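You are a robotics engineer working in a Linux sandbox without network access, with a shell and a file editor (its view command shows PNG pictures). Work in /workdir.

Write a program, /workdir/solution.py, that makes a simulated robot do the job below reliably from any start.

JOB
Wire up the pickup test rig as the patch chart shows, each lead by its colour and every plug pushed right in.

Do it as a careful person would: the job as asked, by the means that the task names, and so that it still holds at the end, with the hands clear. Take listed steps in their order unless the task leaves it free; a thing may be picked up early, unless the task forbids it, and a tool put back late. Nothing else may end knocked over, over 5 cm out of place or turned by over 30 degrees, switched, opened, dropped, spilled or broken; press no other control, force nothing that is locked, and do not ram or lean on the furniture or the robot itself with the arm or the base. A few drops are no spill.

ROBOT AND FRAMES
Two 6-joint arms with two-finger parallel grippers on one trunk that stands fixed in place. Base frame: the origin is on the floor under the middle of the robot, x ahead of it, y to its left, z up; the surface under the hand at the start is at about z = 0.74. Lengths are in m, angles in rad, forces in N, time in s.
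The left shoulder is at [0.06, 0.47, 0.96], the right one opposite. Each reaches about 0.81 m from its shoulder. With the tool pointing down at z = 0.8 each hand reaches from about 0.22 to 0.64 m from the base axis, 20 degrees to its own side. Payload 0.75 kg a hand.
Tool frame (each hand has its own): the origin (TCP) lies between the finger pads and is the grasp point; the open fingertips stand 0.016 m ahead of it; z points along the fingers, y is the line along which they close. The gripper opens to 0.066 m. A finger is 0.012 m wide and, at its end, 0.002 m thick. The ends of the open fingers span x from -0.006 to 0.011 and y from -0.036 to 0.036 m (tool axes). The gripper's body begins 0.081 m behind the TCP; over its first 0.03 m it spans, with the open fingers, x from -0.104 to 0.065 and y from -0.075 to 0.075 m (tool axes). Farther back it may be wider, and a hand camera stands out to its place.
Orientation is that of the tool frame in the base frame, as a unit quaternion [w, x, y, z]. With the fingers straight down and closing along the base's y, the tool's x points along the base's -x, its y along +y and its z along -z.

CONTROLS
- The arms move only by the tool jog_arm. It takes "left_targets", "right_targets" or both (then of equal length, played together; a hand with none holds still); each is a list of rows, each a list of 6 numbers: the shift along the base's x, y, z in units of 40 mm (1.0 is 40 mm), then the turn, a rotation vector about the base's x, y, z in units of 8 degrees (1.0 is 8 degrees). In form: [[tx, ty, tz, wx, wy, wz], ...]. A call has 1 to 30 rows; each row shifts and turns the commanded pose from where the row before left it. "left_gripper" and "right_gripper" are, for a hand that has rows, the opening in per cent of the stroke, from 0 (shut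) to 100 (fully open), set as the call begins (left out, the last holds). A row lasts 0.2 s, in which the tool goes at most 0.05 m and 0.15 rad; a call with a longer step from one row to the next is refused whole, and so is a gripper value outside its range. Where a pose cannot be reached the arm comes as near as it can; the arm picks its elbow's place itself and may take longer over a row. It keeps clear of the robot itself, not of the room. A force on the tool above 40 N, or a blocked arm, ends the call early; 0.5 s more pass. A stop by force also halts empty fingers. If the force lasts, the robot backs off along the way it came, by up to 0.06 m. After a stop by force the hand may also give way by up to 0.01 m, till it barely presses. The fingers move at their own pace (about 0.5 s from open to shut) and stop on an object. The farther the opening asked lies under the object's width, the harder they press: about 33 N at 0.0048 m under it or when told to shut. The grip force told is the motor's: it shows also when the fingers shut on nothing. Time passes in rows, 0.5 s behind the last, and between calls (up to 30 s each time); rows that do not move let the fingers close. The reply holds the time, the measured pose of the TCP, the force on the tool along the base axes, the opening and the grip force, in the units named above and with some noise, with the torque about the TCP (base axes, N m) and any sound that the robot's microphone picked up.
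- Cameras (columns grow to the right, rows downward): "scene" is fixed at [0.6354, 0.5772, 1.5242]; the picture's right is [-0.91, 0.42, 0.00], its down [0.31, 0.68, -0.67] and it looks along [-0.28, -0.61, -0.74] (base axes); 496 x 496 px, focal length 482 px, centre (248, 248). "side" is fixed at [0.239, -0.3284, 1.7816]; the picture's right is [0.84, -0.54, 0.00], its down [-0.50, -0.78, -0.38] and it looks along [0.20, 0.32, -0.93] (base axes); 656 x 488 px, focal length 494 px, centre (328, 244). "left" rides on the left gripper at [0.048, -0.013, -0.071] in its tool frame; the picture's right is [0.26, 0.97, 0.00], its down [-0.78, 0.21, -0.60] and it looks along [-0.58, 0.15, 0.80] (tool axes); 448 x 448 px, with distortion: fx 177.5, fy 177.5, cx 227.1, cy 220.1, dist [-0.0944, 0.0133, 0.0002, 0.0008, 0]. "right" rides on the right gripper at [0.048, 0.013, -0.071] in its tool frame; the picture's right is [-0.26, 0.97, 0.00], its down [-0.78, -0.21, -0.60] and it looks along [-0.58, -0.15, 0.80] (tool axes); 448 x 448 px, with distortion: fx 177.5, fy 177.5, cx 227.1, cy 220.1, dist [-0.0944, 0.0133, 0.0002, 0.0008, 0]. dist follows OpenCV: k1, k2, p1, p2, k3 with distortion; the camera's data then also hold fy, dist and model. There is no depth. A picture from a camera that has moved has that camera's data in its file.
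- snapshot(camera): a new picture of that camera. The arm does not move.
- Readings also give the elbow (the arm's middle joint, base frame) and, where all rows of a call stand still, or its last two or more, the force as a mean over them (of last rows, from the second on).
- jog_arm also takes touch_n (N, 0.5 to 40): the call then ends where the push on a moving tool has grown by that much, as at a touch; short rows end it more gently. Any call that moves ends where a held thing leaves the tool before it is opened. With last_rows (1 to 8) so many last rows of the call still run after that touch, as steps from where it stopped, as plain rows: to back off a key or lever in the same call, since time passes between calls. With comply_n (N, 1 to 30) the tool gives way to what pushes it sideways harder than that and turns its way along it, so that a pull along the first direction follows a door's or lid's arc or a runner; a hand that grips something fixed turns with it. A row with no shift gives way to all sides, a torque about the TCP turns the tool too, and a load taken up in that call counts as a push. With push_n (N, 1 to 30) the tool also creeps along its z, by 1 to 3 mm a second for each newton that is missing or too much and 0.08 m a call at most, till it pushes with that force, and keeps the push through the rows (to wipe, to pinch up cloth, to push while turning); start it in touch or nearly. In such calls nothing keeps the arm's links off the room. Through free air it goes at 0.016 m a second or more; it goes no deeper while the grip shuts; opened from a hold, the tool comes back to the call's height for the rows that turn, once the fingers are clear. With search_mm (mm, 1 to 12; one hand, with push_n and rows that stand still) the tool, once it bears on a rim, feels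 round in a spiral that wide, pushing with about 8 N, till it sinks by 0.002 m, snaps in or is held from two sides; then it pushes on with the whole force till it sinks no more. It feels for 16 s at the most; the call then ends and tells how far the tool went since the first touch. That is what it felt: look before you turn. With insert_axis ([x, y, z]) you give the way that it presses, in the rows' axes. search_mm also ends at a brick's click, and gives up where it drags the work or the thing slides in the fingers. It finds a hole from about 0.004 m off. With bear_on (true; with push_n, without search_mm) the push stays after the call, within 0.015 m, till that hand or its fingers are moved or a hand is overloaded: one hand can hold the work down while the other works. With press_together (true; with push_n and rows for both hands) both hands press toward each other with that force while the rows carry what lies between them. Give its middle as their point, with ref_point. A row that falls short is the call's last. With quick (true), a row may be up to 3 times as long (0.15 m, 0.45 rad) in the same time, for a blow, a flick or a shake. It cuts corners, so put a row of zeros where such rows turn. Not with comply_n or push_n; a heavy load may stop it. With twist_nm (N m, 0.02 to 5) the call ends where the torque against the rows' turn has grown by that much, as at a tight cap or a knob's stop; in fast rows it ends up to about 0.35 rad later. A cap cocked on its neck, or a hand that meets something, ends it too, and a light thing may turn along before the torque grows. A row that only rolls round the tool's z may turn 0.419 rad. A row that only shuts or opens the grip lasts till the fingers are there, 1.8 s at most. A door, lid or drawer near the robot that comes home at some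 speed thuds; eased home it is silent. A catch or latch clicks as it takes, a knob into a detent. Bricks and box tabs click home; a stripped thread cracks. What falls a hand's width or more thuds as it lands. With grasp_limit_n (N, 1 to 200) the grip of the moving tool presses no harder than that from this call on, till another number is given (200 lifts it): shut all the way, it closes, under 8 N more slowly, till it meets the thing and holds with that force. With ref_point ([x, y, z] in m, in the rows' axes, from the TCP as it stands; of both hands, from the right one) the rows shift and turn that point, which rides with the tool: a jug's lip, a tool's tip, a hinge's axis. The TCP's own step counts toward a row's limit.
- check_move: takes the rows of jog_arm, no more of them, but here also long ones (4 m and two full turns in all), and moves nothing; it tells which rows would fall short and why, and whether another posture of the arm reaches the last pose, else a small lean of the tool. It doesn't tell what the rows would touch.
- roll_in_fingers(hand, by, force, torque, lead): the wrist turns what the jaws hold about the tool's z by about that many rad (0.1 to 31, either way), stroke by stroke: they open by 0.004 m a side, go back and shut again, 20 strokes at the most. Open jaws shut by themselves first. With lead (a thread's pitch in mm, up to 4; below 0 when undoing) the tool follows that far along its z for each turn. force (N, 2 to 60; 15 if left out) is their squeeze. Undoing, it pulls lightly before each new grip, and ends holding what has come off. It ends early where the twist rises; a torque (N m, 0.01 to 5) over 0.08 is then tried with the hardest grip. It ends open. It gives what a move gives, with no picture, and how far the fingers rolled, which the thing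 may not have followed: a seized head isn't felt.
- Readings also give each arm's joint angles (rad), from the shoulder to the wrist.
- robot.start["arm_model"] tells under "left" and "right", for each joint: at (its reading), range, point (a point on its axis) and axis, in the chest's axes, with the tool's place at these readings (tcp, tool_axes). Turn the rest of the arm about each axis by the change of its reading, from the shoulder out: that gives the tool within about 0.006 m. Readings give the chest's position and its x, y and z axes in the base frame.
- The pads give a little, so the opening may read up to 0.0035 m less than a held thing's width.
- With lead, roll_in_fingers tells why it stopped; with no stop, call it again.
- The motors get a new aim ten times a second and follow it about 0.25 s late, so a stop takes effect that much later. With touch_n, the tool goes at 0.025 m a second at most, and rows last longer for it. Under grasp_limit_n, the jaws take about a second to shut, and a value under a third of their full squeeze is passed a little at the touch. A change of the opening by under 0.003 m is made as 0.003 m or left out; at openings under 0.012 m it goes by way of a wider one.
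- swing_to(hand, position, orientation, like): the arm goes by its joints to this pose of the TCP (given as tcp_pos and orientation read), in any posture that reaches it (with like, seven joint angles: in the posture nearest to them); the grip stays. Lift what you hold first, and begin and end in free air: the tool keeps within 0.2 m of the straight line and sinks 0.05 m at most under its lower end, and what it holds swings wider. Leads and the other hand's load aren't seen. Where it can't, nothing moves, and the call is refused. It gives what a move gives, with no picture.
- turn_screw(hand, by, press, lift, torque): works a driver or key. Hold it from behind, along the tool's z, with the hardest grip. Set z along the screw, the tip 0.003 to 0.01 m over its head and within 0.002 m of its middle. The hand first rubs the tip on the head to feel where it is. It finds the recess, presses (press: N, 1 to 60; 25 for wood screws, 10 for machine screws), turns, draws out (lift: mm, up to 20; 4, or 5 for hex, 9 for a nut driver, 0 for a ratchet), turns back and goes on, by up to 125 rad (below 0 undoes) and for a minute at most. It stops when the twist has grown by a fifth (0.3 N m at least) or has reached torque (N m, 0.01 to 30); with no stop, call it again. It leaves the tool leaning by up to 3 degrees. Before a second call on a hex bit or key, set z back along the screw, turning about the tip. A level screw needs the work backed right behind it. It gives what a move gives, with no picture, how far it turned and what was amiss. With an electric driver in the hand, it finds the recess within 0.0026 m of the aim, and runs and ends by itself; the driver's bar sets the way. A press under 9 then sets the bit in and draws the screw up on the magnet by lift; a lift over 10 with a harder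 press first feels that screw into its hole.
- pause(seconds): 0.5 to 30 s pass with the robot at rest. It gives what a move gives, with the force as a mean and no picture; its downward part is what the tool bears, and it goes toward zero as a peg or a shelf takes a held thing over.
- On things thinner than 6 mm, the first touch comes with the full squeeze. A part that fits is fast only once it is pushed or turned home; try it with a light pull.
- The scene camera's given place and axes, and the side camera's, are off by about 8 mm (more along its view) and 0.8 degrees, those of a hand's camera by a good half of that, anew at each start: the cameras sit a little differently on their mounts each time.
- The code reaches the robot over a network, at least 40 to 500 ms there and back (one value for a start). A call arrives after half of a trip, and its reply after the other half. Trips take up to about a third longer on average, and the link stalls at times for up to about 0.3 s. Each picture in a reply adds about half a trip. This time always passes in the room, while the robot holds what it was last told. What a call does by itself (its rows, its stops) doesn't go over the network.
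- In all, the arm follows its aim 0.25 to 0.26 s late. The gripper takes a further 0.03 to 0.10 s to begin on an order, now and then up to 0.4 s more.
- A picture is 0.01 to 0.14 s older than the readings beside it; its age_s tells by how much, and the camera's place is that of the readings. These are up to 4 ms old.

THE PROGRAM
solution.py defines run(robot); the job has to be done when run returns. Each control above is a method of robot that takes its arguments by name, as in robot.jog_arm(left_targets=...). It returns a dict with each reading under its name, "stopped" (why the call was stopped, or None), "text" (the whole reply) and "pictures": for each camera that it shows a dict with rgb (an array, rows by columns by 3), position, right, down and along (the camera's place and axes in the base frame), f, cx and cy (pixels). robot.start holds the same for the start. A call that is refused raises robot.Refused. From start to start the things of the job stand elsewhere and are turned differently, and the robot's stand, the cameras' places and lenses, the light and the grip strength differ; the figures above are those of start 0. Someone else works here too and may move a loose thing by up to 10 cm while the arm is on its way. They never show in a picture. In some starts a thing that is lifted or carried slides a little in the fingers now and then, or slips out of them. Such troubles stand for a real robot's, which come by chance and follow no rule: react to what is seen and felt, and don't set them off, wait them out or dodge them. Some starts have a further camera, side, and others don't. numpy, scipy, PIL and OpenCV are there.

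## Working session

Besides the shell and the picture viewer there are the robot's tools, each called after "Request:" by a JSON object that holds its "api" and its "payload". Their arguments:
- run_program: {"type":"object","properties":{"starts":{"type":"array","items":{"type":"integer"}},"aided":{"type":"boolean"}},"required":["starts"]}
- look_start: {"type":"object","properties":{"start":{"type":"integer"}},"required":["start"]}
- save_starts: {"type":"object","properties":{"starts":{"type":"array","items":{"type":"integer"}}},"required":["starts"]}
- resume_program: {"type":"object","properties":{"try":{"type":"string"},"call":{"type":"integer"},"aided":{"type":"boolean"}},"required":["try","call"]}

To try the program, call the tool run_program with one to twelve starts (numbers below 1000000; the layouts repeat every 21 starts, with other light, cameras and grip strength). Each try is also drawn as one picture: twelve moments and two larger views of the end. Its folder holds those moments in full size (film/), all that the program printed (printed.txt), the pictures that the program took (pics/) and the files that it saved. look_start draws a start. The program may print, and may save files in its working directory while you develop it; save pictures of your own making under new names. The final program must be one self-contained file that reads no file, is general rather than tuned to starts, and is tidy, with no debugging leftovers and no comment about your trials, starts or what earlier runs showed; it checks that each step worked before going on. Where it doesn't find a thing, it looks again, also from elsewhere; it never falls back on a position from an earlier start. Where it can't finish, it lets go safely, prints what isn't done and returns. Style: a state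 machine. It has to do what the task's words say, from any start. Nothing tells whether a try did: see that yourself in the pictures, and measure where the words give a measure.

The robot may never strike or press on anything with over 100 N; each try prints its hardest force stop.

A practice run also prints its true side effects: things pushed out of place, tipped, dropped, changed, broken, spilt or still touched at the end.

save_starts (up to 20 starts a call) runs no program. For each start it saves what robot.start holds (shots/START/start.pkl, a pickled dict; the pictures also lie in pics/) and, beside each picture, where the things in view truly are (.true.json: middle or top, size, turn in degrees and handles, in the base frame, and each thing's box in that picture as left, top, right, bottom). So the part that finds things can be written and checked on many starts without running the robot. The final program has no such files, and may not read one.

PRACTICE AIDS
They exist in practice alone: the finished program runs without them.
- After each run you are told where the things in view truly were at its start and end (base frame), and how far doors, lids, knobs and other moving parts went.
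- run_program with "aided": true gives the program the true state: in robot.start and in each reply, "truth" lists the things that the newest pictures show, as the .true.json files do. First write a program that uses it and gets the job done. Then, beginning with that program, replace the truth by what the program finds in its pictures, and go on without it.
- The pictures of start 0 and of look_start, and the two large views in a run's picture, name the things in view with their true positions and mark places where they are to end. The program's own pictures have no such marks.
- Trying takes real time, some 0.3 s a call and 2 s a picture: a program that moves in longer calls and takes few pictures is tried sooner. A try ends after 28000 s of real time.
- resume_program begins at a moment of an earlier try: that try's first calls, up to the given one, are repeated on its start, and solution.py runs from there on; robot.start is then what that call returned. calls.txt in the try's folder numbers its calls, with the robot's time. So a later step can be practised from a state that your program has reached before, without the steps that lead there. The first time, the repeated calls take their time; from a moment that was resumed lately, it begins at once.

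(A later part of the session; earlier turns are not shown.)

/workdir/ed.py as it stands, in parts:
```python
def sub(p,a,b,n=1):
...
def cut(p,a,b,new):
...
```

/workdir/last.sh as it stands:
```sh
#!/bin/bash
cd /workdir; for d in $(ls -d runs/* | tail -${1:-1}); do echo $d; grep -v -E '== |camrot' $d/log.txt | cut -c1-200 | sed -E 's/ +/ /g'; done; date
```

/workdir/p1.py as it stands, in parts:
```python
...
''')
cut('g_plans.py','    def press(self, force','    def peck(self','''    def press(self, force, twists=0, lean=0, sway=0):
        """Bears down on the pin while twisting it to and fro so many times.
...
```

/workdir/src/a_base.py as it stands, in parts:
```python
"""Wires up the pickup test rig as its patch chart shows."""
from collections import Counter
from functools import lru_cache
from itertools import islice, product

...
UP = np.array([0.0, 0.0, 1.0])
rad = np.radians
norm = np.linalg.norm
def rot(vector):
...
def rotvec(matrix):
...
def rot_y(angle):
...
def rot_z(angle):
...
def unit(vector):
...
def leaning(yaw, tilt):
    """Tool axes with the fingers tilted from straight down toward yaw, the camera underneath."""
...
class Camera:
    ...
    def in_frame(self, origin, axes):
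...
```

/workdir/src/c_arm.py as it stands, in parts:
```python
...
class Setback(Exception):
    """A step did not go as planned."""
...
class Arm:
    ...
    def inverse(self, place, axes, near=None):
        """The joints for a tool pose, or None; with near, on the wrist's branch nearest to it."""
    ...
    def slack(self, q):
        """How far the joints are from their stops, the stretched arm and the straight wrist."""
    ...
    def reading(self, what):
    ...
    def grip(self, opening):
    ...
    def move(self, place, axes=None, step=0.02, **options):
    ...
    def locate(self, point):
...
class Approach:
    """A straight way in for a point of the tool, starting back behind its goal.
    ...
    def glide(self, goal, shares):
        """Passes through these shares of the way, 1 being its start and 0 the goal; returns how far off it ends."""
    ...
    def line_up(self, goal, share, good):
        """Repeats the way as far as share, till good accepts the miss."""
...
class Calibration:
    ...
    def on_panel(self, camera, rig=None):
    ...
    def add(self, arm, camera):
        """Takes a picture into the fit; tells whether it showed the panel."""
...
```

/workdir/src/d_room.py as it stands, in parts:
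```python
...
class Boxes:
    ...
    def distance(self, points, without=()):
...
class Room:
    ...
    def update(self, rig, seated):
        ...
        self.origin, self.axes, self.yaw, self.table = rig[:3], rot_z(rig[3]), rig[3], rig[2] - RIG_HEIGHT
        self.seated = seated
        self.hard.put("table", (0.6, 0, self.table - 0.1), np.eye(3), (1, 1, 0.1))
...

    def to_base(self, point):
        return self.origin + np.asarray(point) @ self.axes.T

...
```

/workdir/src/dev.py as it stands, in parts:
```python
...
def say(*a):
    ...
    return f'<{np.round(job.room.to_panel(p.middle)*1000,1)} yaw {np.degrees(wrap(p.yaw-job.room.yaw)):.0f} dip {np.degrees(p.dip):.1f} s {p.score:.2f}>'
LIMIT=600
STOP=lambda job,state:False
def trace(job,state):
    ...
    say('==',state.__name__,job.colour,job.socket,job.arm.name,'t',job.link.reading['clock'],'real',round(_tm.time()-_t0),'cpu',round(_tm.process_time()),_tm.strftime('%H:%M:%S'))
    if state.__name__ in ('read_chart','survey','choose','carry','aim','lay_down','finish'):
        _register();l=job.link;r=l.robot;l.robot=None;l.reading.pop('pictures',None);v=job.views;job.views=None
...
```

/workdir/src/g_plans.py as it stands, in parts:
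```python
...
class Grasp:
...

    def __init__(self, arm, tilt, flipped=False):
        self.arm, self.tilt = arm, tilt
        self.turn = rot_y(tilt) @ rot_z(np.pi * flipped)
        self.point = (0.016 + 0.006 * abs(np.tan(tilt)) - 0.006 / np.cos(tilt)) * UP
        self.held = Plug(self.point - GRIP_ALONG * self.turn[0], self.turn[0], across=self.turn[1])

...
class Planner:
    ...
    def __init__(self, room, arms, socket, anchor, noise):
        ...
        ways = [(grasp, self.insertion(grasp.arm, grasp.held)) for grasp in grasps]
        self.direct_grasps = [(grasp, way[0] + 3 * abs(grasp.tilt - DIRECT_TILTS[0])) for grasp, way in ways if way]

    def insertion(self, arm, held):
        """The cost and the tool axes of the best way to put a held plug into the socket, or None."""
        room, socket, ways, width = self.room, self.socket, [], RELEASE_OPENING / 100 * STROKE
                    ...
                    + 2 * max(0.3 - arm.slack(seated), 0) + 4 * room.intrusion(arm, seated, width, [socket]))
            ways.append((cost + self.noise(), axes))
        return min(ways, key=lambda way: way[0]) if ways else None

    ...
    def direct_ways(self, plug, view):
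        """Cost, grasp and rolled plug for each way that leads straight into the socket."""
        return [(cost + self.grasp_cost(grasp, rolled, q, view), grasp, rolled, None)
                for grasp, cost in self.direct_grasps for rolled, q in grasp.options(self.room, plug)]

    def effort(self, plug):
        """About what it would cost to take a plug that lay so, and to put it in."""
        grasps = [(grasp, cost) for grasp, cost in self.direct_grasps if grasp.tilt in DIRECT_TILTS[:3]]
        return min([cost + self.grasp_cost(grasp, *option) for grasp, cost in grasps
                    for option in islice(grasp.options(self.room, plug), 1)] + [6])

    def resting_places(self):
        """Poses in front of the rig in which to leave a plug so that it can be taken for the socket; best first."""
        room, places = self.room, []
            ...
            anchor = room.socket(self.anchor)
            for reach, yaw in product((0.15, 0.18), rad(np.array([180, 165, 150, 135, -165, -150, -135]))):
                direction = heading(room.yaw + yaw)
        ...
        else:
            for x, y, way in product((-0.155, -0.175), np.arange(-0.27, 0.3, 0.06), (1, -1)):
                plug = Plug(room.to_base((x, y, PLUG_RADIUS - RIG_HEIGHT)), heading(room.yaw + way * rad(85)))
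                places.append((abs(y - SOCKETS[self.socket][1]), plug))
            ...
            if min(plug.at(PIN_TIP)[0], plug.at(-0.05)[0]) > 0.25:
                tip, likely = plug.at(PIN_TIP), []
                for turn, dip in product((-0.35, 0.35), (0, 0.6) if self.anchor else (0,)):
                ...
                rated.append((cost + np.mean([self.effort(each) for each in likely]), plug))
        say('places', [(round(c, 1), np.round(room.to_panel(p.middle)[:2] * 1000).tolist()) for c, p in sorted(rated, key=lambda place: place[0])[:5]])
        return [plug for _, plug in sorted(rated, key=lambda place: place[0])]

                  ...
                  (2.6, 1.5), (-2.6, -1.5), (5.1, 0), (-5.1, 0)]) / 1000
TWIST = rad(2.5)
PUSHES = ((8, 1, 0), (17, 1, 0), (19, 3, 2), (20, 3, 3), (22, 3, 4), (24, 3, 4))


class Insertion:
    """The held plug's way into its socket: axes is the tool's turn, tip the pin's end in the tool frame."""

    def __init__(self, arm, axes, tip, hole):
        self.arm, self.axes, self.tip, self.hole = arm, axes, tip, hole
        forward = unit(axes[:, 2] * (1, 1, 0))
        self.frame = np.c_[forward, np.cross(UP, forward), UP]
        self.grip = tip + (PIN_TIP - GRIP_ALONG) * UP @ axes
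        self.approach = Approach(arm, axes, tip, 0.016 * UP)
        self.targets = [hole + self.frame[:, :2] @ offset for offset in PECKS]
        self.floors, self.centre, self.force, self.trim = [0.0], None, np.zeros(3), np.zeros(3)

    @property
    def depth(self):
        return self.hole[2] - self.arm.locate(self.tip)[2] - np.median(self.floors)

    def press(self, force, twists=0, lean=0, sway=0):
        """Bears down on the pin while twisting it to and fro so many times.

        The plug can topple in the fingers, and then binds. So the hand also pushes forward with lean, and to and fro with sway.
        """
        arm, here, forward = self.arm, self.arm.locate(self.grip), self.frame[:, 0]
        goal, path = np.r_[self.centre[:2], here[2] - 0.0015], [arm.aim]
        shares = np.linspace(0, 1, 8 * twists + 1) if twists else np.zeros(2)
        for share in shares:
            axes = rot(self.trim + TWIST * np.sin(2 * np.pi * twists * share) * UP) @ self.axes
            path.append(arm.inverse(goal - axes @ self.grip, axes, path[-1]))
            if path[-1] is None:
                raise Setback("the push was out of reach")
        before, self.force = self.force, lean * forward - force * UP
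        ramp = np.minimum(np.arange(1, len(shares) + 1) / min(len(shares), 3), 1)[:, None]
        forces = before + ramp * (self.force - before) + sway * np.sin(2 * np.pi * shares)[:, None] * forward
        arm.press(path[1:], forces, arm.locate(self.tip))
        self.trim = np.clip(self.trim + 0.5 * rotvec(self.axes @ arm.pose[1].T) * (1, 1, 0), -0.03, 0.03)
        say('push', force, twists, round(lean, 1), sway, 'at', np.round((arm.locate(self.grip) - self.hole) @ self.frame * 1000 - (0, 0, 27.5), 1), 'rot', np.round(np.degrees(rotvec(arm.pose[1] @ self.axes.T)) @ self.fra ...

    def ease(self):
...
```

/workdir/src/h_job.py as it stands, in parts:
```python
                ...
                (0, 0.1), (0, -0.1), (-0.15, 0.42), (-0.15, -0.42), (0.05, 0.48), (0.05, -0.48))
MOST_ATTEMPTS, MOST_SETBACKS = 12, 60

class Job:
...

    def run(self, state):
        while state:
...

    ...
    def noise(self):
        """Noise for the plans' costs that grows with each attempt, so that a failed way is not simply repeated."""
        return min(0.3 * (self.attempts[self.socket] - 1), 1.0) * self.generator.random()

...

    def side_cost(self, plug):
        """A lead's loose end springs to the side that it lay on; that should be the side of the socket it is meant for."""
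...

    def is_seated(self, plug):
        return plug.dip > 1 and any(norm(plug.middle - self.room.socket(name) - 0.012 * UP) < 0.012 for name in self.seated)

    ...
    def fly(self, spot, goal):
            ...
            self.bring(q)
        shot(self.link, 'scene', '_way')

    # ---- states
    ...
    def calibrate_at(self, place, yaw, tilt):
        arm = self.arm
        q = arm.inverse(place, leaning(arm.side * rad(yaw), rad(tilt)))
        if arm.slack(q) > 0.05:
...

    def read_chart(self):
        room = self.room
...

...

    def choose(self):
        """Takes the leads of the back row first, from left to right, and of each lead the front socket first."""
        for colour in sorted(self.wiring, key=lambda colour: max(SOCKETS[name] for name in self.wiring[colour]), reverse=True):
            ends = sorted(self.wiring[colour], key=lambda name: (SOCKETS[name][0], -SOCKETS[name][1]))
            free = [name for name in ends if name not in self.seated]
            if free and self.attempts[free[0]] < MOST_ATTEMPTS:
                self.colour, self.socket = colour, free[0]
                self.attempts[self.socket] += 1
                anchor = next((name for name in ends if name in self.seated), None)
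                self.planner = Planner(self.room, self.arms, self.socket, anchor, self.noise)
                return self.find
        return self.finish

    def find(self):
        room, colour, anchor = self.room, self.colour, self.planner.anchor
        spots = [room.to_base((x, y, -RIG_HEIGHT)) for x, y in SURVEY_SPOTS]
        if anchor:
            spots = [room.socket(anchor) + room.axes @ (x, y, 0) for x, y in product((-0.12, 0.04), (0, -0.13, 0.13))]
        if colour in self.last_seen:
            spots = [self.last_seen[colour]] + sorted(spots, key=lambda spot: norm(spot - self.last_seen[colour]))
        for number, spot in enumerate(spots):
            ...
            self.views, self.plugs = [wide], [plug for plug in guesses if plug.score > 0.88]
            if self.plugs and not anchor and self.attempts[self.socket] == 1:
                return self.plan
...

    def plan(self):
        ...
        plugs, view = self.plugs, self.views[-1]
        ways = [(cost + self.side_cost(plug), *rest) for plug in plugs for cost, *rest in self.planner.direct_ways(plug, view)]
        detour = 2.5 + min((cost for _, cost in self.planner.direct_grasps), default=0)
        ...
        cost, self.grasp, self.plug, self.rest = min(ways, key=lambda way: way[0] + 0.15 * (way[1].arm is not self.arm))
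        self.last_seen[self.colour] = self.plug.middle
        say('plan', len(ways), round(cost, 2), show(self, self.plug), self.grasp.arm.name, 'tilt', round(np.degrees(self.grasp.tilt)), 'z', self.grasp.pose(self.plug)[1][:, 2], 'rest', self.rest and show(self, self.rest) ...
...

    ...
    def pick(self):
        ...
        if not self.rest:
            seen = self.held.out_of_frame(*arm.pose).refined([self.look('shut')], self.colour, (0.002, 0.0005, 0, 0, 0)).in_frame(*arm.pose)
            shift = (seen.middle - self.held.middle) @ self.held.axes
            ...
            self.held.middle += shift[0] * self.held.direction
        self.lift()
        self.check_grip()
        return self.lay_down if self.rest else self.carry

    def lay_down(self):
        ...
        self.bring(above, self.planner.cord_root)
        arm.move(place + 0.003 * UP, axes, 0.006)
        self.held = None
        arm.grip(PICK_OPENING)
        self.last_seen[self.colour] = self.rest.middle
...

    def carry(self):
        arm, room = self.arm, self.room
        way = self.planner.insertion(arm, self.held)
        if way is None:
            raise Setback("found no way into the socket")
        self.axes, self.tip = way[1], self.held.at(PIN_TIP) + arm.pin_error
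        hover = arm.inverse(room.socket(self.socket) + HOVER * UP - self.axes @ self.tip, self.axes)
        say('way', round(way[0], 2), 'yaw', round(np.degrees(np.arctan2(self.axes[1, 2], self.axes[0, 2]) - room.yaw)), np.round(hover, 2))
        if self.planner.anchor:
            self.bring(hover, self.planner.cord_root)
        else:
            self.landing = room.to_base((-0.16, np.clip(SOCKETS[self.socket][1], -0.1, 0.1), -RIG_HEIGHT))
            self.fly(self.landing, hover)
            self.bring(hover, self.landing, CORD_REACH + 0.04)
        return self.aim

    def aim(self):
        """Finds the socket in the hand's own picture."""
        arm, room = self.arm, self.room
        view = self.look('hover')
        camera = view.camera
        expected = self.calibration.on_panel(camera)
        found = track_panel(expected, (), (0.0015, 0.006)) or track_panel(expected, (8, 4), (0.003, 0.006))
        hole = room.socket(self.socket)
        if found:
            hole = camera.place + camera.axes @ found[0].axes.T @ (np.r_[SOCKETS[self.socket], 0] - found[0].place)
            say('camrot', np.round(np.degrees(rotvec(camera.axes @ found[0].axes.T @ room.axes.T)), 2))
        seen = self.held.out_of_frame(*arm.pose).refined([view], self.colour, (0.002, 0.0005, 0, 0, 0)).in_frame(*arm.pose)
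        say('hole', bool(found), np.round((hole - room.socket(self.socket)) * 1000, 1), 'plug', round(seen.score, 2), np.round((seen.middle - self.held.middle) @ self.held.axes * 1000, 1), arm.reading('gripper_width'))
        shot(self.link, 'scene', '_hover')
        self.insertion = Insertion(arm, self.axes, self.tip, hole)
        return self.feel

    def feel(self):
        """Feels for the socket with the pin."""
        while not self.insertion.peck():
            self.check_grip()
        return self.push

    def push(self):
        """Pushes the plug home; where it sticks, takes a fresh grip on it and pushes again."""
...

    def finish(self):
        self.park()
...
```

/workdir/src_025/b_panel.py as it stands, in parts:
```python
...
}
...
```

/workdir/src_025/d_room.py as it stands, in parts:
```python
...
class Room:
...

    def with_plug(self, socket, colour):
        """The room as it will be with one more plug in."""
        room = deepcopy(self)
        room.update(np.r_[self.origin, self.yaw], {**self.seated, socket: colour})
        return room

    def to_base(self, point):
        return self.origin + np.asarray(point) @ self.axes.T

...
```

```bash
cd /workdir; ./sm.sh 026; ./last.sh 1 | tail -40; sed -n 60,152p src/b_panel.py
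```

```text
## 026_start0  push blue SWITCH 3 right t 661.4 real 1260 
69:pinl(-0.1,0.1)x1 74:OK:S1#1 101:pinr(-0.7,0.4)x1 114:REGRIP 0.0102 116:OK:NECK#1 144:pinr(0.7,0.2)x1 157:REGRIP 0.0108 170:REGRIP 0.0108 179:!the plug did not go in 180:lay 181:!FORCE 182:lay 183:!FORCE 253:!nohole 254:lay 265:RIG MOVED [ 0.4706 -0.078   0.7821  0.2627] [  289:pinr(-0.6,0.9)x1 294:REAL TIME LIMIT 
## 026_start1  carry blue SWITCH 3 left t 613.9 real 1289 
76:pinl(1.7,-0.2)x2 81:OK:S1#1 115:pinl(-2.4,0.3)x3 123:!FORCE 138:!badgrip 166:pinr(1.3,-1.2)x1 182:REGRIP 0.011 197:REGRIP 0.011 206:!the plug did not go in 207:lay 208:!FORCE 209:lay 210:!FORCE 275:!nohole 276:lay 286:RIG MOVED [ 0.5055 -0.081   0.7803 -0.0227] [  300:REAL TIME LIMIT 
## 026_start10  find blue BRIDGE left t 599.0 real 1301 
74:pinl(1.9,0.2)x1 79:OK:S1#1 133:pinl(-14.8,-0.9)x7 146:REGRIP 0.0 146:!slipped 170:pinl(0.8,0.6)x1 174:OK:NECK#2 202:pinr(-0.7,1.)x1 209:!LEFT 226:!badgrip 227:lay 228:!LEFT 260:pinl(1.5,0.3)x2 274:REGRIP 0.0111 280:OK:S3#1 283:REAL TIME LIMIT 
## 026_start11  feel blue SWITCH 3 left t 666.2 real 1266 
72:pinl(-2.8,0.4)x1 85:REGRIP 0.0109 98:REGRIP 0.0109 107:!the plug did not go in 108:lay 142:pinl(0.1,0.2)x1 147:OK:S1#3 152:RIG MOVED [ 0.532  -0.0458  0.7811 -0.0421] [  165:lay 183:lay 201:lay 230:pinr(-3.1,1.2)x1 243:REGRIP 0.0109 256:REGRIP 0.0109 265:!the plug did not go in 266:lay 267:!FORCE 268:lay 269:!FORCE 298:REAL TIME LIMIT 
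## 026_start13  release blue SWITCH 3 left t 724.4 real 1296 
90:pinl(-1.7,0.5)x3 103:REGRIP 0.0108 116:REGRIP 0.0108 123:OK:S1#1 147:pinl(0.1,-0.3)x1 154:OK:NECK#1 182:pinr(-0.,0.7)x1 195:REGRIP 0.0108 208:REGRIP 0.0108 216:OK:S2#1 232:!badgrip 246:!badgrip 273:pinl(0.4,0.6)x1 281:OK:S3#1 282:REAL TIME LIMIT 
## 026_start14  recover white MIDDLE right t 725.5 real 1300 
6:SETBACK None did not see the rig 10:SETBACK None did not see the rig 66:pinl(0.8,0.7)x1 80:REGRIP 0.011 93:REGRIP 0.0109 102:!the plug did not go in 103:lay 137:pinl(-1.5,0.4)x1 149:REGRIP 0.011 155:OK:S1#3 184:pinr(-3.1,-1.)x1 190:!LEFT 196:!noway 202:!noway 234:pinr(-1.4,-0.5)x2 241:!LEFT 258:lay 292:pinr(1.5,-0.9)x1 297:OK:S2#3 311:!badgrip 311:REAL TIME LIMIT 
## 026_start2  feel purple TONE OUT right t 589.6 real 1153 
70:pinl(-1.6,0.1)x1 75:OK:S1#1 100:pinl(0.5,-0.6)x1 108:OK:NECK#1 135:pinr(-0.9,1.)x1 149:REGRIP 0.0108 162:REGRIP 0.0108 171:!the plug did not go in 172:lay 173:!FORCE 174:lay 175:!FORCE 238:!nohole 239:lay 261:!missed 322:REAL TIME LIMIT 
## 026_start3  measure purple TONE OUT right t 660.2 real 1296 
70:pinl(2.6,0.4)x1 75:OK:S1#1 99:pinl(-0.4,-0.1)x1 104:!the plug did not go in 118:!missed 149:pinr(0.3,0.3)x1 157:!LEFT 170:!badgrip 171:lay 172:!LEFT 186:!badgrip 187:lay 223:pinl(1.3,0.2)x1 228:OK:S3#3 255:pinr(-3.5,0.3)x1 262:!LEFT 289:pinr(-2.,0.3)x1 297:!LEFT 310:!notthere 316:REAL TIME LIMIT 
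## 026_start4  feel purple TONE OUT right t 685.2 real 1301 
85:pinl(0.,0.4)x1 100:REGRIP 0.0109 106:OK:S1#1 133:pinl(-1.6,-0.2)x1 146:REGRIP 0.0104 155:OK:NECK#1 185:pinr(0.5,-0.4)x1 190:OK:S2#1 206:!badgrip 222:!badgrip 249:pinl(1.1,0.5)x1 254:OK:S3#1 270:lay 289:lay 304:lay 329:REAL TIME LIMIT 
## 026_start5  feel white SWITCH 2 right t 601.5 real 1134 
68:pinl(0.1,0.6)x1 74:OK:S1#1 97:pinl(-3.3,-0.2)x1 110:REGRIP 0.0106 124:REGRIP 0.0102 133:!the plug did not go in 160:pinl(-1.5,-0.7)x1 172:REGRIP 0.0 172:!slipped 212:pinr(-1.6,-1.4)x1 224:REGRIP 0.0 224:!slipped 283:REAL TIME LIMIT 
## 026_start8  carry blue SWITCH 3 left t 645.8 real 1300 
81:pinl(-1.2,0.1)x3 85:OK:S1#1 110:pinl(-1.1,0.4)x1 115:OK:NECK#1 151:pinr(-2.3,0.9)x3 166:REGRIP 0.0107 175:OK:S2#1 192:!badgrip 208:!badgrip 240:pinl(-0.3,-0.)x2 255:REGRIP 0.0107 270:REGRIP 0.0107 279:!the plug did not go in 280:lay 303:REAL TIME LIMIT 
## 026_start9  push white SWITCH 2 right t 647.1 real 1241 
67:pinl(2.1,1.1)x1 72:OK:S1#1 115:pinl(-8.4,-3.3)x5 116:!LEFT 122:RIG MOVED [ 0.5477 -0.0821  0.7805  0.0186] [  122:!noway 128:RIG MOVED [ 0.5444 -0.083   0.7805  0.0295] [  152:pinl(-1.1,0.1)x1 165:REGRIP 0.0104 178:REGRIP 0.0103 184:OK:NECK#3 227:pinr(-4.5,-1.3)x3 234:!FORCE 235:lay 271:pinr(0.7,-0.3)x1 277:REAL TIME LIMIT 
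runs/028_start13
[77] hole True [-0.4 -0.5 0.1] plug 0.85 [ 0.5 0.2 -0. ] 0.0108
[80] peck [0. 0. 0.] 1 miss [-0.5 -0.6 -0.8] at [ 0.6 -0.1 -0.5]
[82] push 4 0 0.2 0 at [-0.8 0.2 -3.1] rot [0.3 0.2 0.6] [-4. 7. 5.] 0 ([0.498, 0.108, 0.803], 1, 2.0, [0.779, 0.827])
[84] push 4 1 0.2 0 at [-0.7 0.6 -4.4] rot [-0.2 0.1 0.4] [-5. 8. 6.] 0 ([0.498, 0.109, 0.802], 1, 2.0, [0.777, 0.826])
[84] PINERR left [-0.8 0.4 0. ] learnt [0. 0. 0.] pecks 1
[86] push 8 1 0.4 0 at [-1.5 0.9 -7.8] rot [-0.3 0.2 0.1] [-0. 3. 8.] 0 ([0.498, 0.109, 0.798], 2, 2.0, [0.774, 0.822])
[88] push 17 1 1.4 0 at [-1.5 1. -9.7] rot [-0.9 0.6 0.9] [-1. 1. 16.] 0 ([0.498, 0.109, 0.796], 2, 2.0, [0.772, 0.82])
[90] push 19 3 1.9 2 at [ -2.8 1. -13.9] rot [-0.4 0.7 1. ] [-1. 1. 18.] 1 ([0.497, 0.109, 0.792], 4, 2.0, [0.768, 0.817])
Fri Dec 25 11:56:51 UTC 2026


def whiteness(rgb):
    return np.log(rgb.astype(np.float32).min(-1) + 20)


def thin_white(rgb, width):
    image = cv2.morphologyEx(whiteness(rgb), cv2.MORPH_TOPHAT, np.ones((width, width), np.uint8))
    return cv2.GaussianBlur(np.minimum(image, 0.7), (0, 0), 1.0)


def search_panel(camera, z):
    """The likeliest places and turns of the rig in a picture, best first."""
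    grid = plane_grid(0.2, 0.85, -0.55, 0.4, z, 0.002)
    image = thin_white(camera.sample(grid), 7)
    rows, columns = PRINT_COARSE.shape
    window = np.zeros_like(PRINT_COARSE)
    window[53:123, 24:216] = 1
    guesses = []
    for angle in np.arange(-36, 36.1, 1.5):
        turn = cv2.getRotationMatrix2D((columns / 2, rows / 2), angle, 1)
        mask, template = (cv2.warpAffine(a, turn, (columns, rows)) for a in (window, PRINT_COARSE))
        template = (template - (template * mask).sum() / mask.sum()) * mask
        match = cv2.matchTemplate(image, template, cv2.TM_CCORR) / (template ** 2).sum()
        i, j = np.unravel_index(match.argmax(), match.shape)
        guesses.append((match[i, j], np.r_[grid[i + rows // 2, j + columns // 2], rad(angle)]))
    return [pose for _, pose in sorted(guesses, key=lambda guess: -guess[0])]


def match_labels(camera, reach):
    """Finds patches of the print within reach millimetres; returns panel points and their pixels."""
    grid = plane_grid(-0.1495, 0.1495, -0.2395, 0.2395, 0, 0.001)
    image = thin_white(camera.sample(grid), 11)
    spots = [(x - 0.006, y) for x, y in SOCKETS.values()]
    spots += [(-0.076, y) for y in (0.16, 0.02, -0.02, -0.07, -0.11, -0.16)]
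    points, pixels = [], []
    for x, y in spots:
        i, j = int((0.15 - x) * 1000), int((0.24 - y) * 1000)
        if not camera.sees(grid[i, j], 10):
            continue
        area = image[i - 20 - reach:i + 21 + reach, j - 24 - reach:j + 25 + reach]
        match = cv2.matchTemplate(area, PRINT_FINE[i - 20:i + 21, j - 24:j + 25], cv2.TM_CCOEFF_NORMED)
        a, b = np.unravel_index(match.argmax(), match.shape)
        if match[a, b] > 0.5 and min(a, b) > 0 and max(a, b) < 2 * reach:
            points.append(grid[i, j])
            pixels.append(camera.project(grid[i + a - reach, j + b - reach]))
    return np.array(points), np.array(pixels)


def match_lines(camera, reach):
    """Finds the printed lines within reach millimetres; returns panel points, pixels and normals."""
    image = cv2.GaussianBlur(whiteness(camera.rgb), (0, 0), 0.6)
    pixels = camera.project(LINE_POINTS)
    along = unit(camera.project(LINE_POINTS + np.cross(LINE_NORMALS, UP) * 1e-4) - pixels)
    across = along[:, ::-1] * [1, -1]
    per_mm = 10 * abs(((camera.project(LINE_POINTS + LINE_NORMALS * 1e-4) - pixels) * across).sum(1))
    steps = np.linspace(-1, 1, 17) * np.maximum(reach * per_mm, 1.2)[:, None]
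    flank = np.maximum(1.6, 1.1 * per_mm)[:, None]

    def profile(offsets):
        spots = pixels[:, None] + offsets[..., None] * across[:, None]
        return sum(map_coordinates(image, (spots + k * along[:, None]).T[::-1], order=1).T for k in (-1, 0, 1)) / 3

    middle, left, right = profile(steps), profile(steps - flank), profile(steps + flank)
    ridge = middle - (left + right) / 2
    rows, best = np.arange(len(ridge)), ridge.argmax(1).clip(1, 15)
    a, b, c = (ridge[rows, best + k] for k in (-1, 0, 1))
    good = camera.sees(LINE_POINTS, 6) & (per_mm > 0.35) & (b >= a) & (b >= c)
    good &= (middle - np.maximum(left, right))[rows, best] > 0.05
    offsets = steps[rows, best] + (steps[:, 1] - steps[:, 0]) * (a - c) / (2 * (a - 2 * b + c) - 1e-9)
    return LINE_POINTS[good], (pixels + offsets[:, None] * across)[good], across[good]


def track_panel(camera, reaches, spread):
    """Corrects a camera given in the panel frame; returns it with the fit's information, or None."""
    change, zero, spread = np.zeros(6), np.zeros(6), np.repeat(spread, 3)
    for reach in reaches:
        points, pixels = match_labels(camera.moved(change), reach)
        if len(points) < 3:
            return None
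        scales = np.maximum(reach * np.array([1.5, 1, 1, 0.5, 0.5, 0.25, 0.25, 0.15]), 1)
        change = robust_fit(lambda x: (camera.moved(x).project(points) - pixels).ravel(), change, zero, spread, scales)[0]
    for reach in (4, 3, 2, 1.5):
        points, pixels, across = match_lines(camera.moved(change), reach)
        if len(points) < 45:
            return None
        change, errors, information = robust_fit(lambda x: ((camera.moved(x).project(points) - pixels) * across).sum(1),
                                                 change, zero, spread, [reach / 2, reach / 3, reach / 3])
    if (abs(errors) < 0.5).mean() < 0.85:
        return None
    return camera.moved(change), information
```

```bash
cd /workdir; cp -r src src_028; cat > /tmp/e1.py <<'EOF'
from ed import *
# room
sub('a_base.py','from collections import Counter\n','from collections import Counter\nfrom copy import deepcopy\n')
sub('d_room.py','''    def to_base(self, point):
        return self.origin + np''','''    def with_plug(self, socket, colour):
        """The room as it will be with one more plug in."""
        room = deepcopy(self)
        room.update(np.r_[self.origin, self.yaw], {**self.seated, socket: colour})
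        return room

    def to_base(self, point):
        return self.origin + np''')
for f in ('d_room.py','e_leads.py'): sub(f,'seated','plugged',0)
# grasp
sub('g_plans.py','''flipped=False):
        self.arm, self.tilt = arm, tilt
        self.turn = rot_y(tilt) @ rot_z(np.pi * flipped)
        self.point = (0.016 + 0.006 * abs(np.tan(tilt)) - 0.006 / np.cos(tilt)) * UP
''','''flipped=False, deeper=0.0):
        self.arm, self.tilt = arm, tilt
        self.turn = rot_y(tilt) @ rot_z(np.pi * flipped)
        self.point = (0.016 + 0.006 * abs(np.tan(tilt)) - 0.006 / np.cos(tilt)) * UP - deeper * self.turn[2]
''')
sub('g_plans.py','''for grasp, way in ways if way]
''','''for grasp, way in ways if way]
        self.least_cost = min((cost for _, cost in self.direct_grasps), default=10)
''')
sub('g_plans.py','The cost and the tool axes of the best','The cost and the fingers\' yaw of the best')
sub('g_plans.py','ways.append((cost + self.noise(), axes))','ways.append((cost + self.noise(), room.yaw + turn))')
sub('g_plans.py','return min(ways, key=lambda way: way[0]) if ways else None','return min(ways, default=None)')
sub('g_plans.py','''        return [(cost + self.grasp_cost(grasp, rolled, q, view), grasp, rolled, None)
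                for grasp, cost in self.direct_grasps for rolled, q in grasp.options(self.room, plug)]
''','''        return [(cost + self.grasp_cost(grasp, rolled, q, view), grasp, rolled, None)
                for grasp, cost in self.direct_grasps for rolled, q in grasp.options(self.room, plug)]

    def deepest(self, grasp, plug):
        """The same grasp with the plug as far between the pads as there is room for, since it holds better so."""
        for deeper in (0.005, 0.0025):
            other = Grasp(grasp.arm, grasp.tilt, deeper=deeper)
            if other.joints(self.room, plug, 0.004) and self.insertion(other.arm, other.held):
                return other
        return grasp
''')
cut('g_plans.py','''            for reach, yaw in product((0.15, 0.18)''','''        else:
            for x, y, way''','''            for y in np.arange(-0.14, 0.15, 0.035):
                tip = room.to_base((-0.16, y, 0.005 - RIG_HEIGHT))
                direction = np.cos(0.6) * unit((tip - anchor) * (1, 1, 0)) - np.sin(0.6) * UP
                cord = np.linspace(anchor, tip, 12) * (1, 1, 0) + (anchor[2] + 0.03) * UP
                crowding = 30 * max(0.035 - room.hard.distance(cord, ["table", "rig", "trimmer 0", "trimmer 1", self.anchor]).min(), 0)
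                if norm((tip - anchor)[:2]) < 0.205:
                    places.append((crowding + 4 * abs(y - SOCKETS[self.anchor][1]), Plug(tip - PIN_TIP * direction, direction)))
''')
sub('g_plans.py','Plug(room.to_base((x, y, PLUG_RADIUS - RIG_HEIGHT)), heading','Plug(room.to_base((x, y, PLUG_RADIUS + 0.004 - RIG_HEIGHT)), heading')
cut('g_plans.py','''                tip, likely = plug.at(PIN_TIP), []''','''        say('places',''','''                likely = [Plug(plug.middle - 0.004 * UP, rot_z(turn) @ plug.direction) for turn in (-0.35, 0.35)]
                rated.append((cost + np.mean([self.effort(each) for each in likely]), plug))
''')
cut('g_plans.py','TWIST = rad(2.5)',None,'''TWIST = rad(2.5)
PROBES = ((5, 0, 0.0009), (7, 1, 0.0018), (8, 1.5, 0.0025), (9, 2, 0.003))
PUSHES = ((9, 1, 0), (17, 1, 0), (19, 3, 2), (20, 3, 3), (22, 3, 4), (24, 3, 4))


class Insertion:
    """A held plug's way into the socket at hole, with the fingers toward yaw.

    The plug can topple in the fingers, and then binds in the socket. So the hand is kept over centre as it pushes.
    """

    def __init__(self, arm, held, yaw, hole):
        self.arm, self.yaw, self.hole, self.frame = arm, yaw, hole, rot_z(yaw)
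        self.targets = [hole + self.frame[:, :2] @ offset for offset in PECKS]
        self.floors, self.snaps, self.toppled = [0.0], arm.link.snaps, 0.0
        self.hold(held)
        self.approach = Approach(arm, self.axes, self.tip, 0.016 * UP)
        self.settle()

    def hold(self, held):
        self.held, self.axes = held, upright(held, self.yaw)
        self.tip, self.grip = (held.at(along) + self.arm.pin_error for along in (PIN_TIP, GRIP_ALONG))

    def settle(self):
        """Starts a push from where the hand stands."""
        self.centre, self.force, self.trim, self.lean = self.arm.locate(self.grip), np.zeros(3), np.zeros(3), 0.06

    @property
    def depth(self):
        return self.hole[2] - self.arm.locate(self.tip)[2] - np.median(self.floors)

    @property
    def snapped(self):
        return self.arm.link.snaps > self.snaps

    @property
    def inside(self):
        return self.snapped or self.depth > 0.005

    def press(self, force, twists=0, sway=0):
        """Bears down on the pin, twisting it to and fro so many times, and swaying forth and back with a force."""
        arm, here, forward = self.arm, self.arm.locate(self.grip), self.frame[:, 0]
        behind = np.clip((self.centre - here) @ forward / 0.044, -0.05, 0.05)
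        self.lean = np.clip(self.lean + behind, -0.1, 0.15)
        goal, path = np.r_[self.centre[:2], here[2] - 0.0015], [arm.aim]
        shares = np.linspace(0, 1, 8 * twists + 1) if twists else np.zeros(2)
        for share in shares:
            axes = rot(self.trim + TWIST * np.sin(2 * np.pi * twists * share) * UP) @ self.axes
            path.append(arm.inverse(goal - axes @ self.grip, axes, path[-1]))
            if path[-1] is None:
                raise Setback("the push was out of reach")
        before, self.force = self.force, force * ((self.lean + behind) * forward - UP)
        ramp = np.minimum(np.arange(1, len(shares) + 1) / min(len(shares), 3), 1)[:, None]
        forces = before + ramp * (self.force - before) + sway * np.sin(2 * np.pi * shares)[:, None] * forward
        arm.press(path[1:], forces, arm.locate(self.tip))
        self.trim = np.clip(self.trim + 0.5 * rotvec(self.axes @ arm.pose[1].T) * (1, 1, 0), -0.03, 0.03)
        say('push', force, twists, round(self.force @ forward, 1), sway, 'at', np.round((arm.locate(self.grip) - self.hole) @ self.frame * 1000 - (0, 0, 27.5), 1), 'rot', np.round(np.degrees(rotvec(arm.pose[1] @ self.axes.T)) @ self.frame, 1), np.round(arm.reading('force') @ self.frame), self.snapped, DIAG(arm))

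    def ease(self):
        """Takes the load off where the hand stands."""
        self.arm.lag = np.zeros(6)
        self.arm.press([self.arm.joints] * 3, np.outer((0.6, 0.3, 0), self.force), self.arm.locate(self.tip))

    def topple(self, drift):
        """Allows for the plug's turn in the fingers where the hand has drifted forward with the pin standing still."""
        angle = np.sign(drift) * max(abs(drift) - 0.0005, 0) / (PIN_TIP - GRIP_ALONG)
        self.toppled += angle
        if abs(self.toppled) > rad(12):
            raise Setback("the plug has turned in the fingers")
        direction = unit(self.held.direction - angle * self.frame[:, 0] @ self.axes)
        self.hold(Plug(self.held.at(GRIP_ALONG) - GRIP_ALONG * direction, direction, across=self.held.axes[:, 1]))
        self.approach.axes, self.approach.point = self.axes, self.tip

    def peck(self):
        """Sets the pin down at the next spot; tells whether it went into the socket there."""
        if not self.targets:
            raise Setback("the pin did not find the socket")
        arm, frame, floor = self.arm, self.frame, np.median(self.floors)
        target = self.targets.pop(0)
        goal = target - (floor + 0.003) * UP
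        miss = self.approach.line_up(goal, 0.36, lambda miss: (abs(miss @ frame) < (0.001, 0.0008, 0.0015)).all())
        self.approach.glide(goal, (0.27, 0.18, 0.09, 0))
        say('peck', np.round((target - self.hole) @ frame * 1000, 1), self.approach.passes, 'miss', np.round(miss @ frame * 1000, 1), 'at', np.round((arm.locate(self.tip) - self.hole) @ frame * 1000, 1), 'toppled', round(np.degrees(self.toppled), 1))
        self.targets = [other for other in self.targets if norm((other - target + miss)[:2]) > 0.0007]
        landing = arm.locate(self.tip)
        self.settle()
        self.press(4)
        for force, sway, least in PROBES:
            if least < self.depth < 0.0055:
                self.press(force, 1, sway)
            else:
                break
        drift = (arm.locate(self.tip) - landing) @ frame[:, 0]
        if self.inside:
            self.centre = (self.centre + arm.locate(self.grip)) / 2
            error = (self.centre - self.hole) * (1, 1, 0)
            say('PINERR', arm.name, np.round(error @ frame * 1000, 1), 'drift', round(drift * 1000, 1), 'learnt', np.round(arm.pin_error @ self.axes.T @ frame * 1000, 1), 'pecks', len(self.floors))
            arm.pin_error = arm.pin_error - 0.25 * np.clip(error @ self.axes, -0.0015, 0.0015)
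            return True
        self.floors.append(self.depth + floor)
        self.topple(drift)
        return False

    def push(self):
        """Twists the plug in under a growing push, till it snaps home or the fingers slide."""
        for force, twists, sway in PUSHES:
            if self.snapped or not 0.004 < self.depth < 0.0165:
                break
            self.press(force, twists, sway)
        self.ease()
''')
EOF
python /tmp/e1.py
cat > /tmp/e2.py <<'EOF'
from ed import *
f='h_job.py'
sub(f,'is_seated','is_plugged',0); sub(f,'self.seated','self.plugged',0)
cut(f,'        self.wiring, self.plugged, self.last_seen','    def run(','''        self.wiring, self.plugged, self.home, self.last_seen = {}, {}, set(), {}
        self.attempts, self.detours = Counter(), Counter()
        self.task = self.colour = self.socket = self.planners = self.planner = None
        self.views = self.plugs = self.plug = self.grasp = self.rest = None
        self.held = self.yaw = self.insertion = None

''')
sub(f,'self.attempts[self.socket] - 1), 1.0)','self.attempts[self.task] - 1), 1.0)')
cut(f,'    def side_cost(','    def is_plugged','''    def sequel_cost(self, socket):
        """About what the lead's second plug will cost if its first one goes into this socket."""
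        other = next(name for name in self.wiring[self.colour] if name != socket)
        if other in self.plugged:
            return 0
        planner = Planner(self.room.with_plug(socket, self.colour), self.arms, other, socket, self.noise)
        return planner.least_cost + 0.5 * (SOCKETS[socket][0] > SOCKETS[other][0])

    def side_cost(self, plug, planner):
        """A lead's loose end springs to the side that it lay on; near the rig's ends that should be toward its middle."""
        y = SOCKETS[planner.socket][1]
        sides = [y * (other.middle - plug.middle) @ plug.axes[:, 1] for other in self.plugs if other is not plug]
        return 1.0 * (bool(sides) and not planner.anchor and abs(y) > 0.1 and sides[0] > 0)

    def find_socket(self, camera):
        """Where a hand's own picture shows the socket, or None."""
        expected = self.calibration.on_panel(camera)
        for reaches, spread in (((), (0.0015, 0.006)), ((8, 4), (0.003, 0.006)), ((20, 8, 4), (0.01, 0.03))):
            found = track_panel(expected, reaches, spread)
            if found:
                return camera.place + camera.axes @ found[0].axes.T @ (np.r_[SOCKETS[self.socket], 0] - found[0].place)
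        return None

    def seen_in_hand(self, view):
        """The held plug as a view shows it, slid along its own axis."""
        pose = self.arm.pose
        seen = self.held.out_of_frame(*pose).refined([view], self.colour, (0.002, 0.0005, 0, 0, 0)).in_frame(*pose)
        say('inhand', round(seen.score, 2), np.round((seen.middle - self.held.middle) @ self.held.axes * 1000, 1), self.arm.reading('gripper_width'))
        slide = (seen.middle - self.held.middle) @ self.held.direction
        return Plug(self.held.at(slide), self.held.direction, seen.score, self.held.axes[:, 1])

    def hover(self):
        """The joints that hold the plug upright over its socket."""
        axes = upright(self.held, self.yaw)
        q = self.arm.inverse(self.room.socket(self.socket) + HOVER * UP - axes @ self.held.at(PIN_TIP), axes)
        if q is None:
            raise Setback("the socket is out of reach")
        return q

''')
sub(f,"        shot(self.link, 'scene', '_way')\n","")
cut(f,'''        q = arm.inverse(place, leaning(arm.side * rad(yaw), rad(tilt)))''','    def read_chart','''        for nearer in (0, 0.03, 0.06, 0.09):
            q = arm.inverse(place + nearer * unit((arm.shoulder - place) * (1, 1, 0)), leaning(arm.side * rad(yaw), rad(tilt)))
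            if arm.slack(q) > 0.05:
                self.travel(q)
                if self.calibration.add(arm, arm.look()):
                    self.room.update(self.calibration.rig, self.plugged)
                return

''')
cut(f,'    def choose(','    def find(','''    def choose(self):
        """Takes the leads of the back row first, from left to right; one that keeps failing waits for the others."""
        for name, colour in self.plugged.items():
            if name not in self.home and self.attempts[name] < MOST_ATTEMPTS:
                self.task, self.socket, self.colour = name, name, colour
                self.attempts[name] += 1
                return self.regrip
        order = sorted(self.wiring, key=lambda colour: max(SOCKETS[name] for name in self.wiring[colour]), reverse=True)
        tasks = [(colour, *(name for name in self.wiring[colour] if name not in self.plugged)) for colour in order]
        tasks = [task for task in tasks if task[1:] and self.attempts[task] < MOST_ATTEMPTS]
        if not tasks:
            return self.finish
        self.task = min(tasks, key=lambda task: self.attempts[task] // PATIENCE)
        self.attempts[self.task] += 1
        self.colour, *free = self.task
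        anchor = next((name for name in self.wiring[self.colour] if name in self.plugged), None)
        self.planners = [Planner(self.room, self.arms, name, anchor, self.noise) for name in free]
        return self.find

''')
sub(f,'MOST_ATTEMPTS, MOST_SETBACKS = 12, 60','PATIENCE, MOST_ATTEMPTS, MOST_SETBACKS = 5, 15, 60')
sub(f,'room, colour, anchor = self.room, self.colour, self.planner.anchor','room, colour, anchor = self.room, self.colour, self.planners[0].anchor')
sub(f,'not anchor and self.attempts[self.socket] == 1','not anchor and self.attempts[self.task] == 1')
cut(f,'        ways = [(cost + self.side_cost(plug)','        self.last_seen[self.colour] = self.plug.middle','''        sequels = {planner: self.sequel_cost(planner.socket) for planner in self.planners}
        ways = [(cost + sequel + self.side_cost(plug, planner), planner, *rest) for planner, sequel in sequels.items()
                for plug in plugs for cost, *rest in planner.direct_ways(plug, view)]
        best = min(sequels, key=lambda planner: planner.least_cost + sequels[planner])
        detour = best.least_cost + sequels[best] + 2.5 + 1.5 * self.detours[self.task]
        if all(way[0] > detour for way in ways):
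            ways += [(cost + detour, best, *rest) for cost, *rest in best.indirect_ways(plugs, view)]
        if not ways:
            raise Setback("found no way to take the plug")
        cost, self.planner, self.grasp, self.plug, self.rest = min(ways, key=lambda way: way[0] + 0.15 * (way[2].arm is not self.arm))
        self.socket = self.planner.socket
        if not self.rest:
            self.grasp = self.planner.deepest(self.grasp, self.plug)
        say('sequels', [(p.socket, round(p.least_cost, 1), round(s, 1)) for p, s in sequels.items()], self.socket, 'point', np.round(self.grasp.point * 1000, 1))
''')
cut(f,"            seen = self.held.out_of_frame(*arm.pose).refined([self.look('shut')]","        self.lift()\n        self.check_grip()",'''            self.held = self.seen_in_hand(self.look('shut'))
            if width > 0.0125 or self.held.score < 0.5 or abs((self.held.middle - grasp.held.middle) @ self.held.direction) > 0.005:
                raise Setback("the plug lies badly in the fingers")
''')
sub(f,'''        arm.move(place + 0.003 * UP, axes, 0.006)
        self.held = None
''','''        arm.move(place, axes, 0.006)
        self.held = None
        self.detours[self.task] += 1
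''')
cut(f,'    def carry(','    def finish(','''    def carry(self):
        way = self.planner.insertion(self.arm, self.held)
        if way is None:
            raise Setback("found no way into the socket")
        self.yaw = way[1]
        say('way', round(way[0], 2), 'yaw', round(np.degrees(self.yaw - self.room.yaw)), np.round(self.hover(), 2))
        if self.planner.anchor:
            self.bring(self.hover(), self.planner.cord_root)
        else:
            landing = self.landing()
            self.fly(landing, self.hover())
            self.bring(self.hover(), landing, CORD_REACH + 0.04)
        return self.aim

    def aim(self):
        """Finds the socket in the hand's own picture, and sees whether the plug has slid."""
        arm = self.arm
        view = self.look('hover')
        hole = self.find_socket(view.camera)
        if hole is None:
            say('LOST SOCKET')
            arm.move(arm.pose[0] + 0.06 * UP)
            self.look('high')
            self.bring(self.hover())
            view = self.look('hover')
            hole = self.find_socket(view.camera)
        say('hole', hole is not None and np.round((hole - self.room.socket(self.socket)) * 1000, 1))
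        seen = self.seen_in_hand(view)
        if seen.score > 0.75 and norm(seen.middle - self.held.middle) > 0.0015:
            self.held = seen
        shot(self.link, 'scene', '_hover')
        self.insertion = Insertion(arm, self.held, self.yaw, self.room.socket(self.socket) if hole is None else hole)
        return self.feel

    def feel(self):
        """Feels for the socket with the pin."""
        while not self.insertion.peck():
            self.check_grip()
        return self.push

    def push(self):
        self.insertion.push()
        if not self.insertion.inside:
            raise Setback("the plug did not go in")
        return self.release

    def release(self):
        """Lets go of a plug that stands in its socket; it is home if it has snapped."""
        if self.insertion.snapped:
            self.home.add(self.socket)
        say('SEATED' if self.insertion.snapped else 'STUCK', self.socket, 'attempt', self.attempts[self.task])
        self.plugged[self.socket], self.held, self.insertion = self.colour, None, None
        self.last_seen[self.colour] = self.landing() + 0.04 * self.room.axes[:, 0]
        self.room.update(self.calibration.rig, self.plugged)
        self.arm.grip(RELEASE_OPENING)
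        self.withdraw()
        if DIAGNOSE: self.standing_plug()
        shot(self.link, 'scene')
        return self.choose

    def standing_plug(self):
        """The socket and the plug that stands in it, as a new picture shows them."""
        view = self.look('standing')
        del view.plugged[self.socket]
        hole = self.find_socket(view.camera)
        hole = self.room.socket(self.socket) if hole is None else hole
        guess = Plug(hole + (PIN_TIP - 0.01) * UP, -UP, across=self.arm.pose[1][:, 1])
        seen = guess.refined([view], self.colour, (0.003, 0.001, 0, 0.04, 0))
        say('standing', round(seen.score, 2), 'depth', round((hole - seen.at(PIN_TIP))[2] * 1000, 1), np.round((seen.middle - guess.middle) @ guess.axes * 1000, 1))
        return hole, seen if seen.score > 0.65 else guess

    def regrip(self):
        """Takes a fresh, deep grip on a plug that has stuck in its socket."""
        planner = Planner(self.room, self.arms, self.socket, None, self.noise)
        grasps = [Grasp(grasp.arm, grasp.tilt, deeper=0.004) for grasp, _ in planner.direct_grasps]
        ways = [(planner.insertion(grasp.arm, grasp.held), grasp) for grasp in grasps]
        ways = [(way[0] + 3 * abs(grasp.tilt - DIRECT_TILTS[0]) + 0.3 * (grasp.arm is not self.arm), way[1], grasp) for way, grasp in ways if way]
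        if not ways:
            raise Setback("found no way to the stuck plug")
        _, yaw, grasp = min(ways, key=lambda way: way[0])
        arm, axes = grasp.arm, upright(grasp.held, yaw)
        self.use(arm)
        self.travel(arm.inverse(self.room.socket(self.socket) + 0.022 * UP - axes @ grasp.point - 0.036 * axes[:, 2], axes), opening=PICK_OPENING)
        hole, plug = self.standing_plug()
        if self.attempts[self.task] > 1 and (hole - plug.at(PIN_TIP))[2] > PIN_LENGTH - 0.0012:
            say('SEEN HOME')
            self.home.add(self.socket)
            self.withdraw()
            return self.choose
        goal = np.r_[hole[:2], plug.at(GRIP_ALONG)[2]]
        approach = Approach(arm, axes, grasp.point + arm.pin_error, -0.018 * axes[:, 2])
        approach.line_up(goal, 0.35, lambda miss: (abs(miss @ rot_z(yaw)) < (0.002, 0.001, 0.0015)).all())
        approach.glide(goal, (0.23, 0.11, 0))
        width = arm.grip(0)
        say('REGRIP', arm.name, round(np.degrees(yaw - self.room.yaw)), width)
        if width < 0.008:
            del self.plugged[self.socket]
            self.last_seen[self.colour] = hole
            self.room.update(self.calibration.rig, self.plugged)
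            raise Setback("the plug is not in its socket")
        standing = Plug(np.r_[arm.locate(grasp.point)[:2], plug.middle[2]], -UP, across=axes[:, 1])
        self.insertion = Insertion(arm, standing.in_frame(*arm.pose), yaw, hole)
        return self.push

    def recover(self):
        """Frees the hand after a setback. A plug that is in its socket stays there; any other is laid down."""
        arm, insertion = self.arm, self.insertion
        if insertion and (insertion.inside or self.socket in self.plugged):
            return self.release
        self.insertion = None
        if self.held and 0.003 < arm.reading("gripper_width") < 0.02 and self.detours[self.task] < MOST_ATTEMPTS:
            self.detours[self.task] += 1
            self.lift()
            rest = self.planner.rest_for(self.grasp, self.planner.resting_places())
            if rest:
                self.rest = rest[1]
                return self.lay_down
        self.held = None
        arm.grip(PICK_OPENING)
        self.withdraw()
        return self.choose if self.wiring else self.calibrate

''')
sub(f,'''    def hover(self):''','''    def landing(self):
        """The spot in front of the rig for the loose end of a lead whose first plug goes in."""
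        return self.room.to_base((-0.16, np.clip(SOCKETS[self.socket][1], -0.1, 0.1), -RIG_HEIGHT))

    def hover(self):''')
sub(f,'missing = [name for name in SOCKETS if name not in self.plugged]','missing = [name for name in SOCKETS if name not in self.home]')
sub('dev.py',"LIMIT=600","LIMIT=600;DIAGNOSE=True")
sub('dev.py',"'aim','lay_down'","'aim','regrip','lay_down'")
EOF
python /tmp/e2.py; cat ld.py; ls runs/026_start*/views/*white_shut*.pkl
```

```text
import sys,types,pickle,glob,numpy as np,cv2
src=''.join(open(f).read() for f in sorted(glob.glob('/workdir/src/[a-z]_*.py')))
S=types.ModuleType('sol');sys.modules['sol']=S;exec(compile(src,'sol','exec'),S.__dict__)
globals().update({k:v for k,v in S.__dict__.items() if not k.startswith('__')})
np.set_printoptions(precision=4,suppress=True,linewidth=200)
def view(f):
    d=pickle.load(open(f,'rb'));c=Camera(d['picture'],d['place'],d['axes']);c.extra=d;return c
def calls(run):
    f=open(run+'/calls.pkl','rb');o=[]
    while 1:
        try:o.append(pickle.load(f))
        except EOFError:return o
def V(f,room=None):
    c=view(f);c.fingers=c.extra['fingers'];return View(c,room or c.extra['room'])
def VN(run,n): return V(glob.glob(f'/workdir/runs/{run}/views/{n:04d}*.pkl')[0])
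runs/026_start0/views/0130_white_shut.pkl
runs/026_start1/views/0154_white_shut.pkl
runs/026_start10/views/0190_white_shut.pkl
runs/026_start10/views/0226_white_shut.pkl
runs/026_start11/views/0218_white_shut.pkl
runs/026_start13/views/0170_white_shut.pkl
runs/026_start13/views/0232_white_shut.pkl
runs/026_start13/views/0246_white_shut.pkl
runs/026_start14/views/0216_white_shut.pkl
runs/026_start14/views/0280_white_shut.pkl
runs/026_start14/views/0311_white_shut.pkl
runs/026_start2/views/0123_white_shut.pkl
runs/026_start3/views/0134_white_shut.pkl
runs/026_start3/views/0170_white_shut.pkl
runs/026_start4/views/0171_white_shut.pkl
runs/026_start4/views/0206_white_shut.pkl
runs/026_start4/views/0222_white_shut.pkl
runs/026_start5/views/0238_white_shut.pkl
runs/026_start8/views/0130_white_shut.pkl
runs/026_start8/views/0192_white_shut.pkl
runs/026_start8/views/0208_white_shut.pkl
runs/026_start9/views/0200_white_shut.pkl
runs/026_start9/views/0258_white_shut.pkl
```

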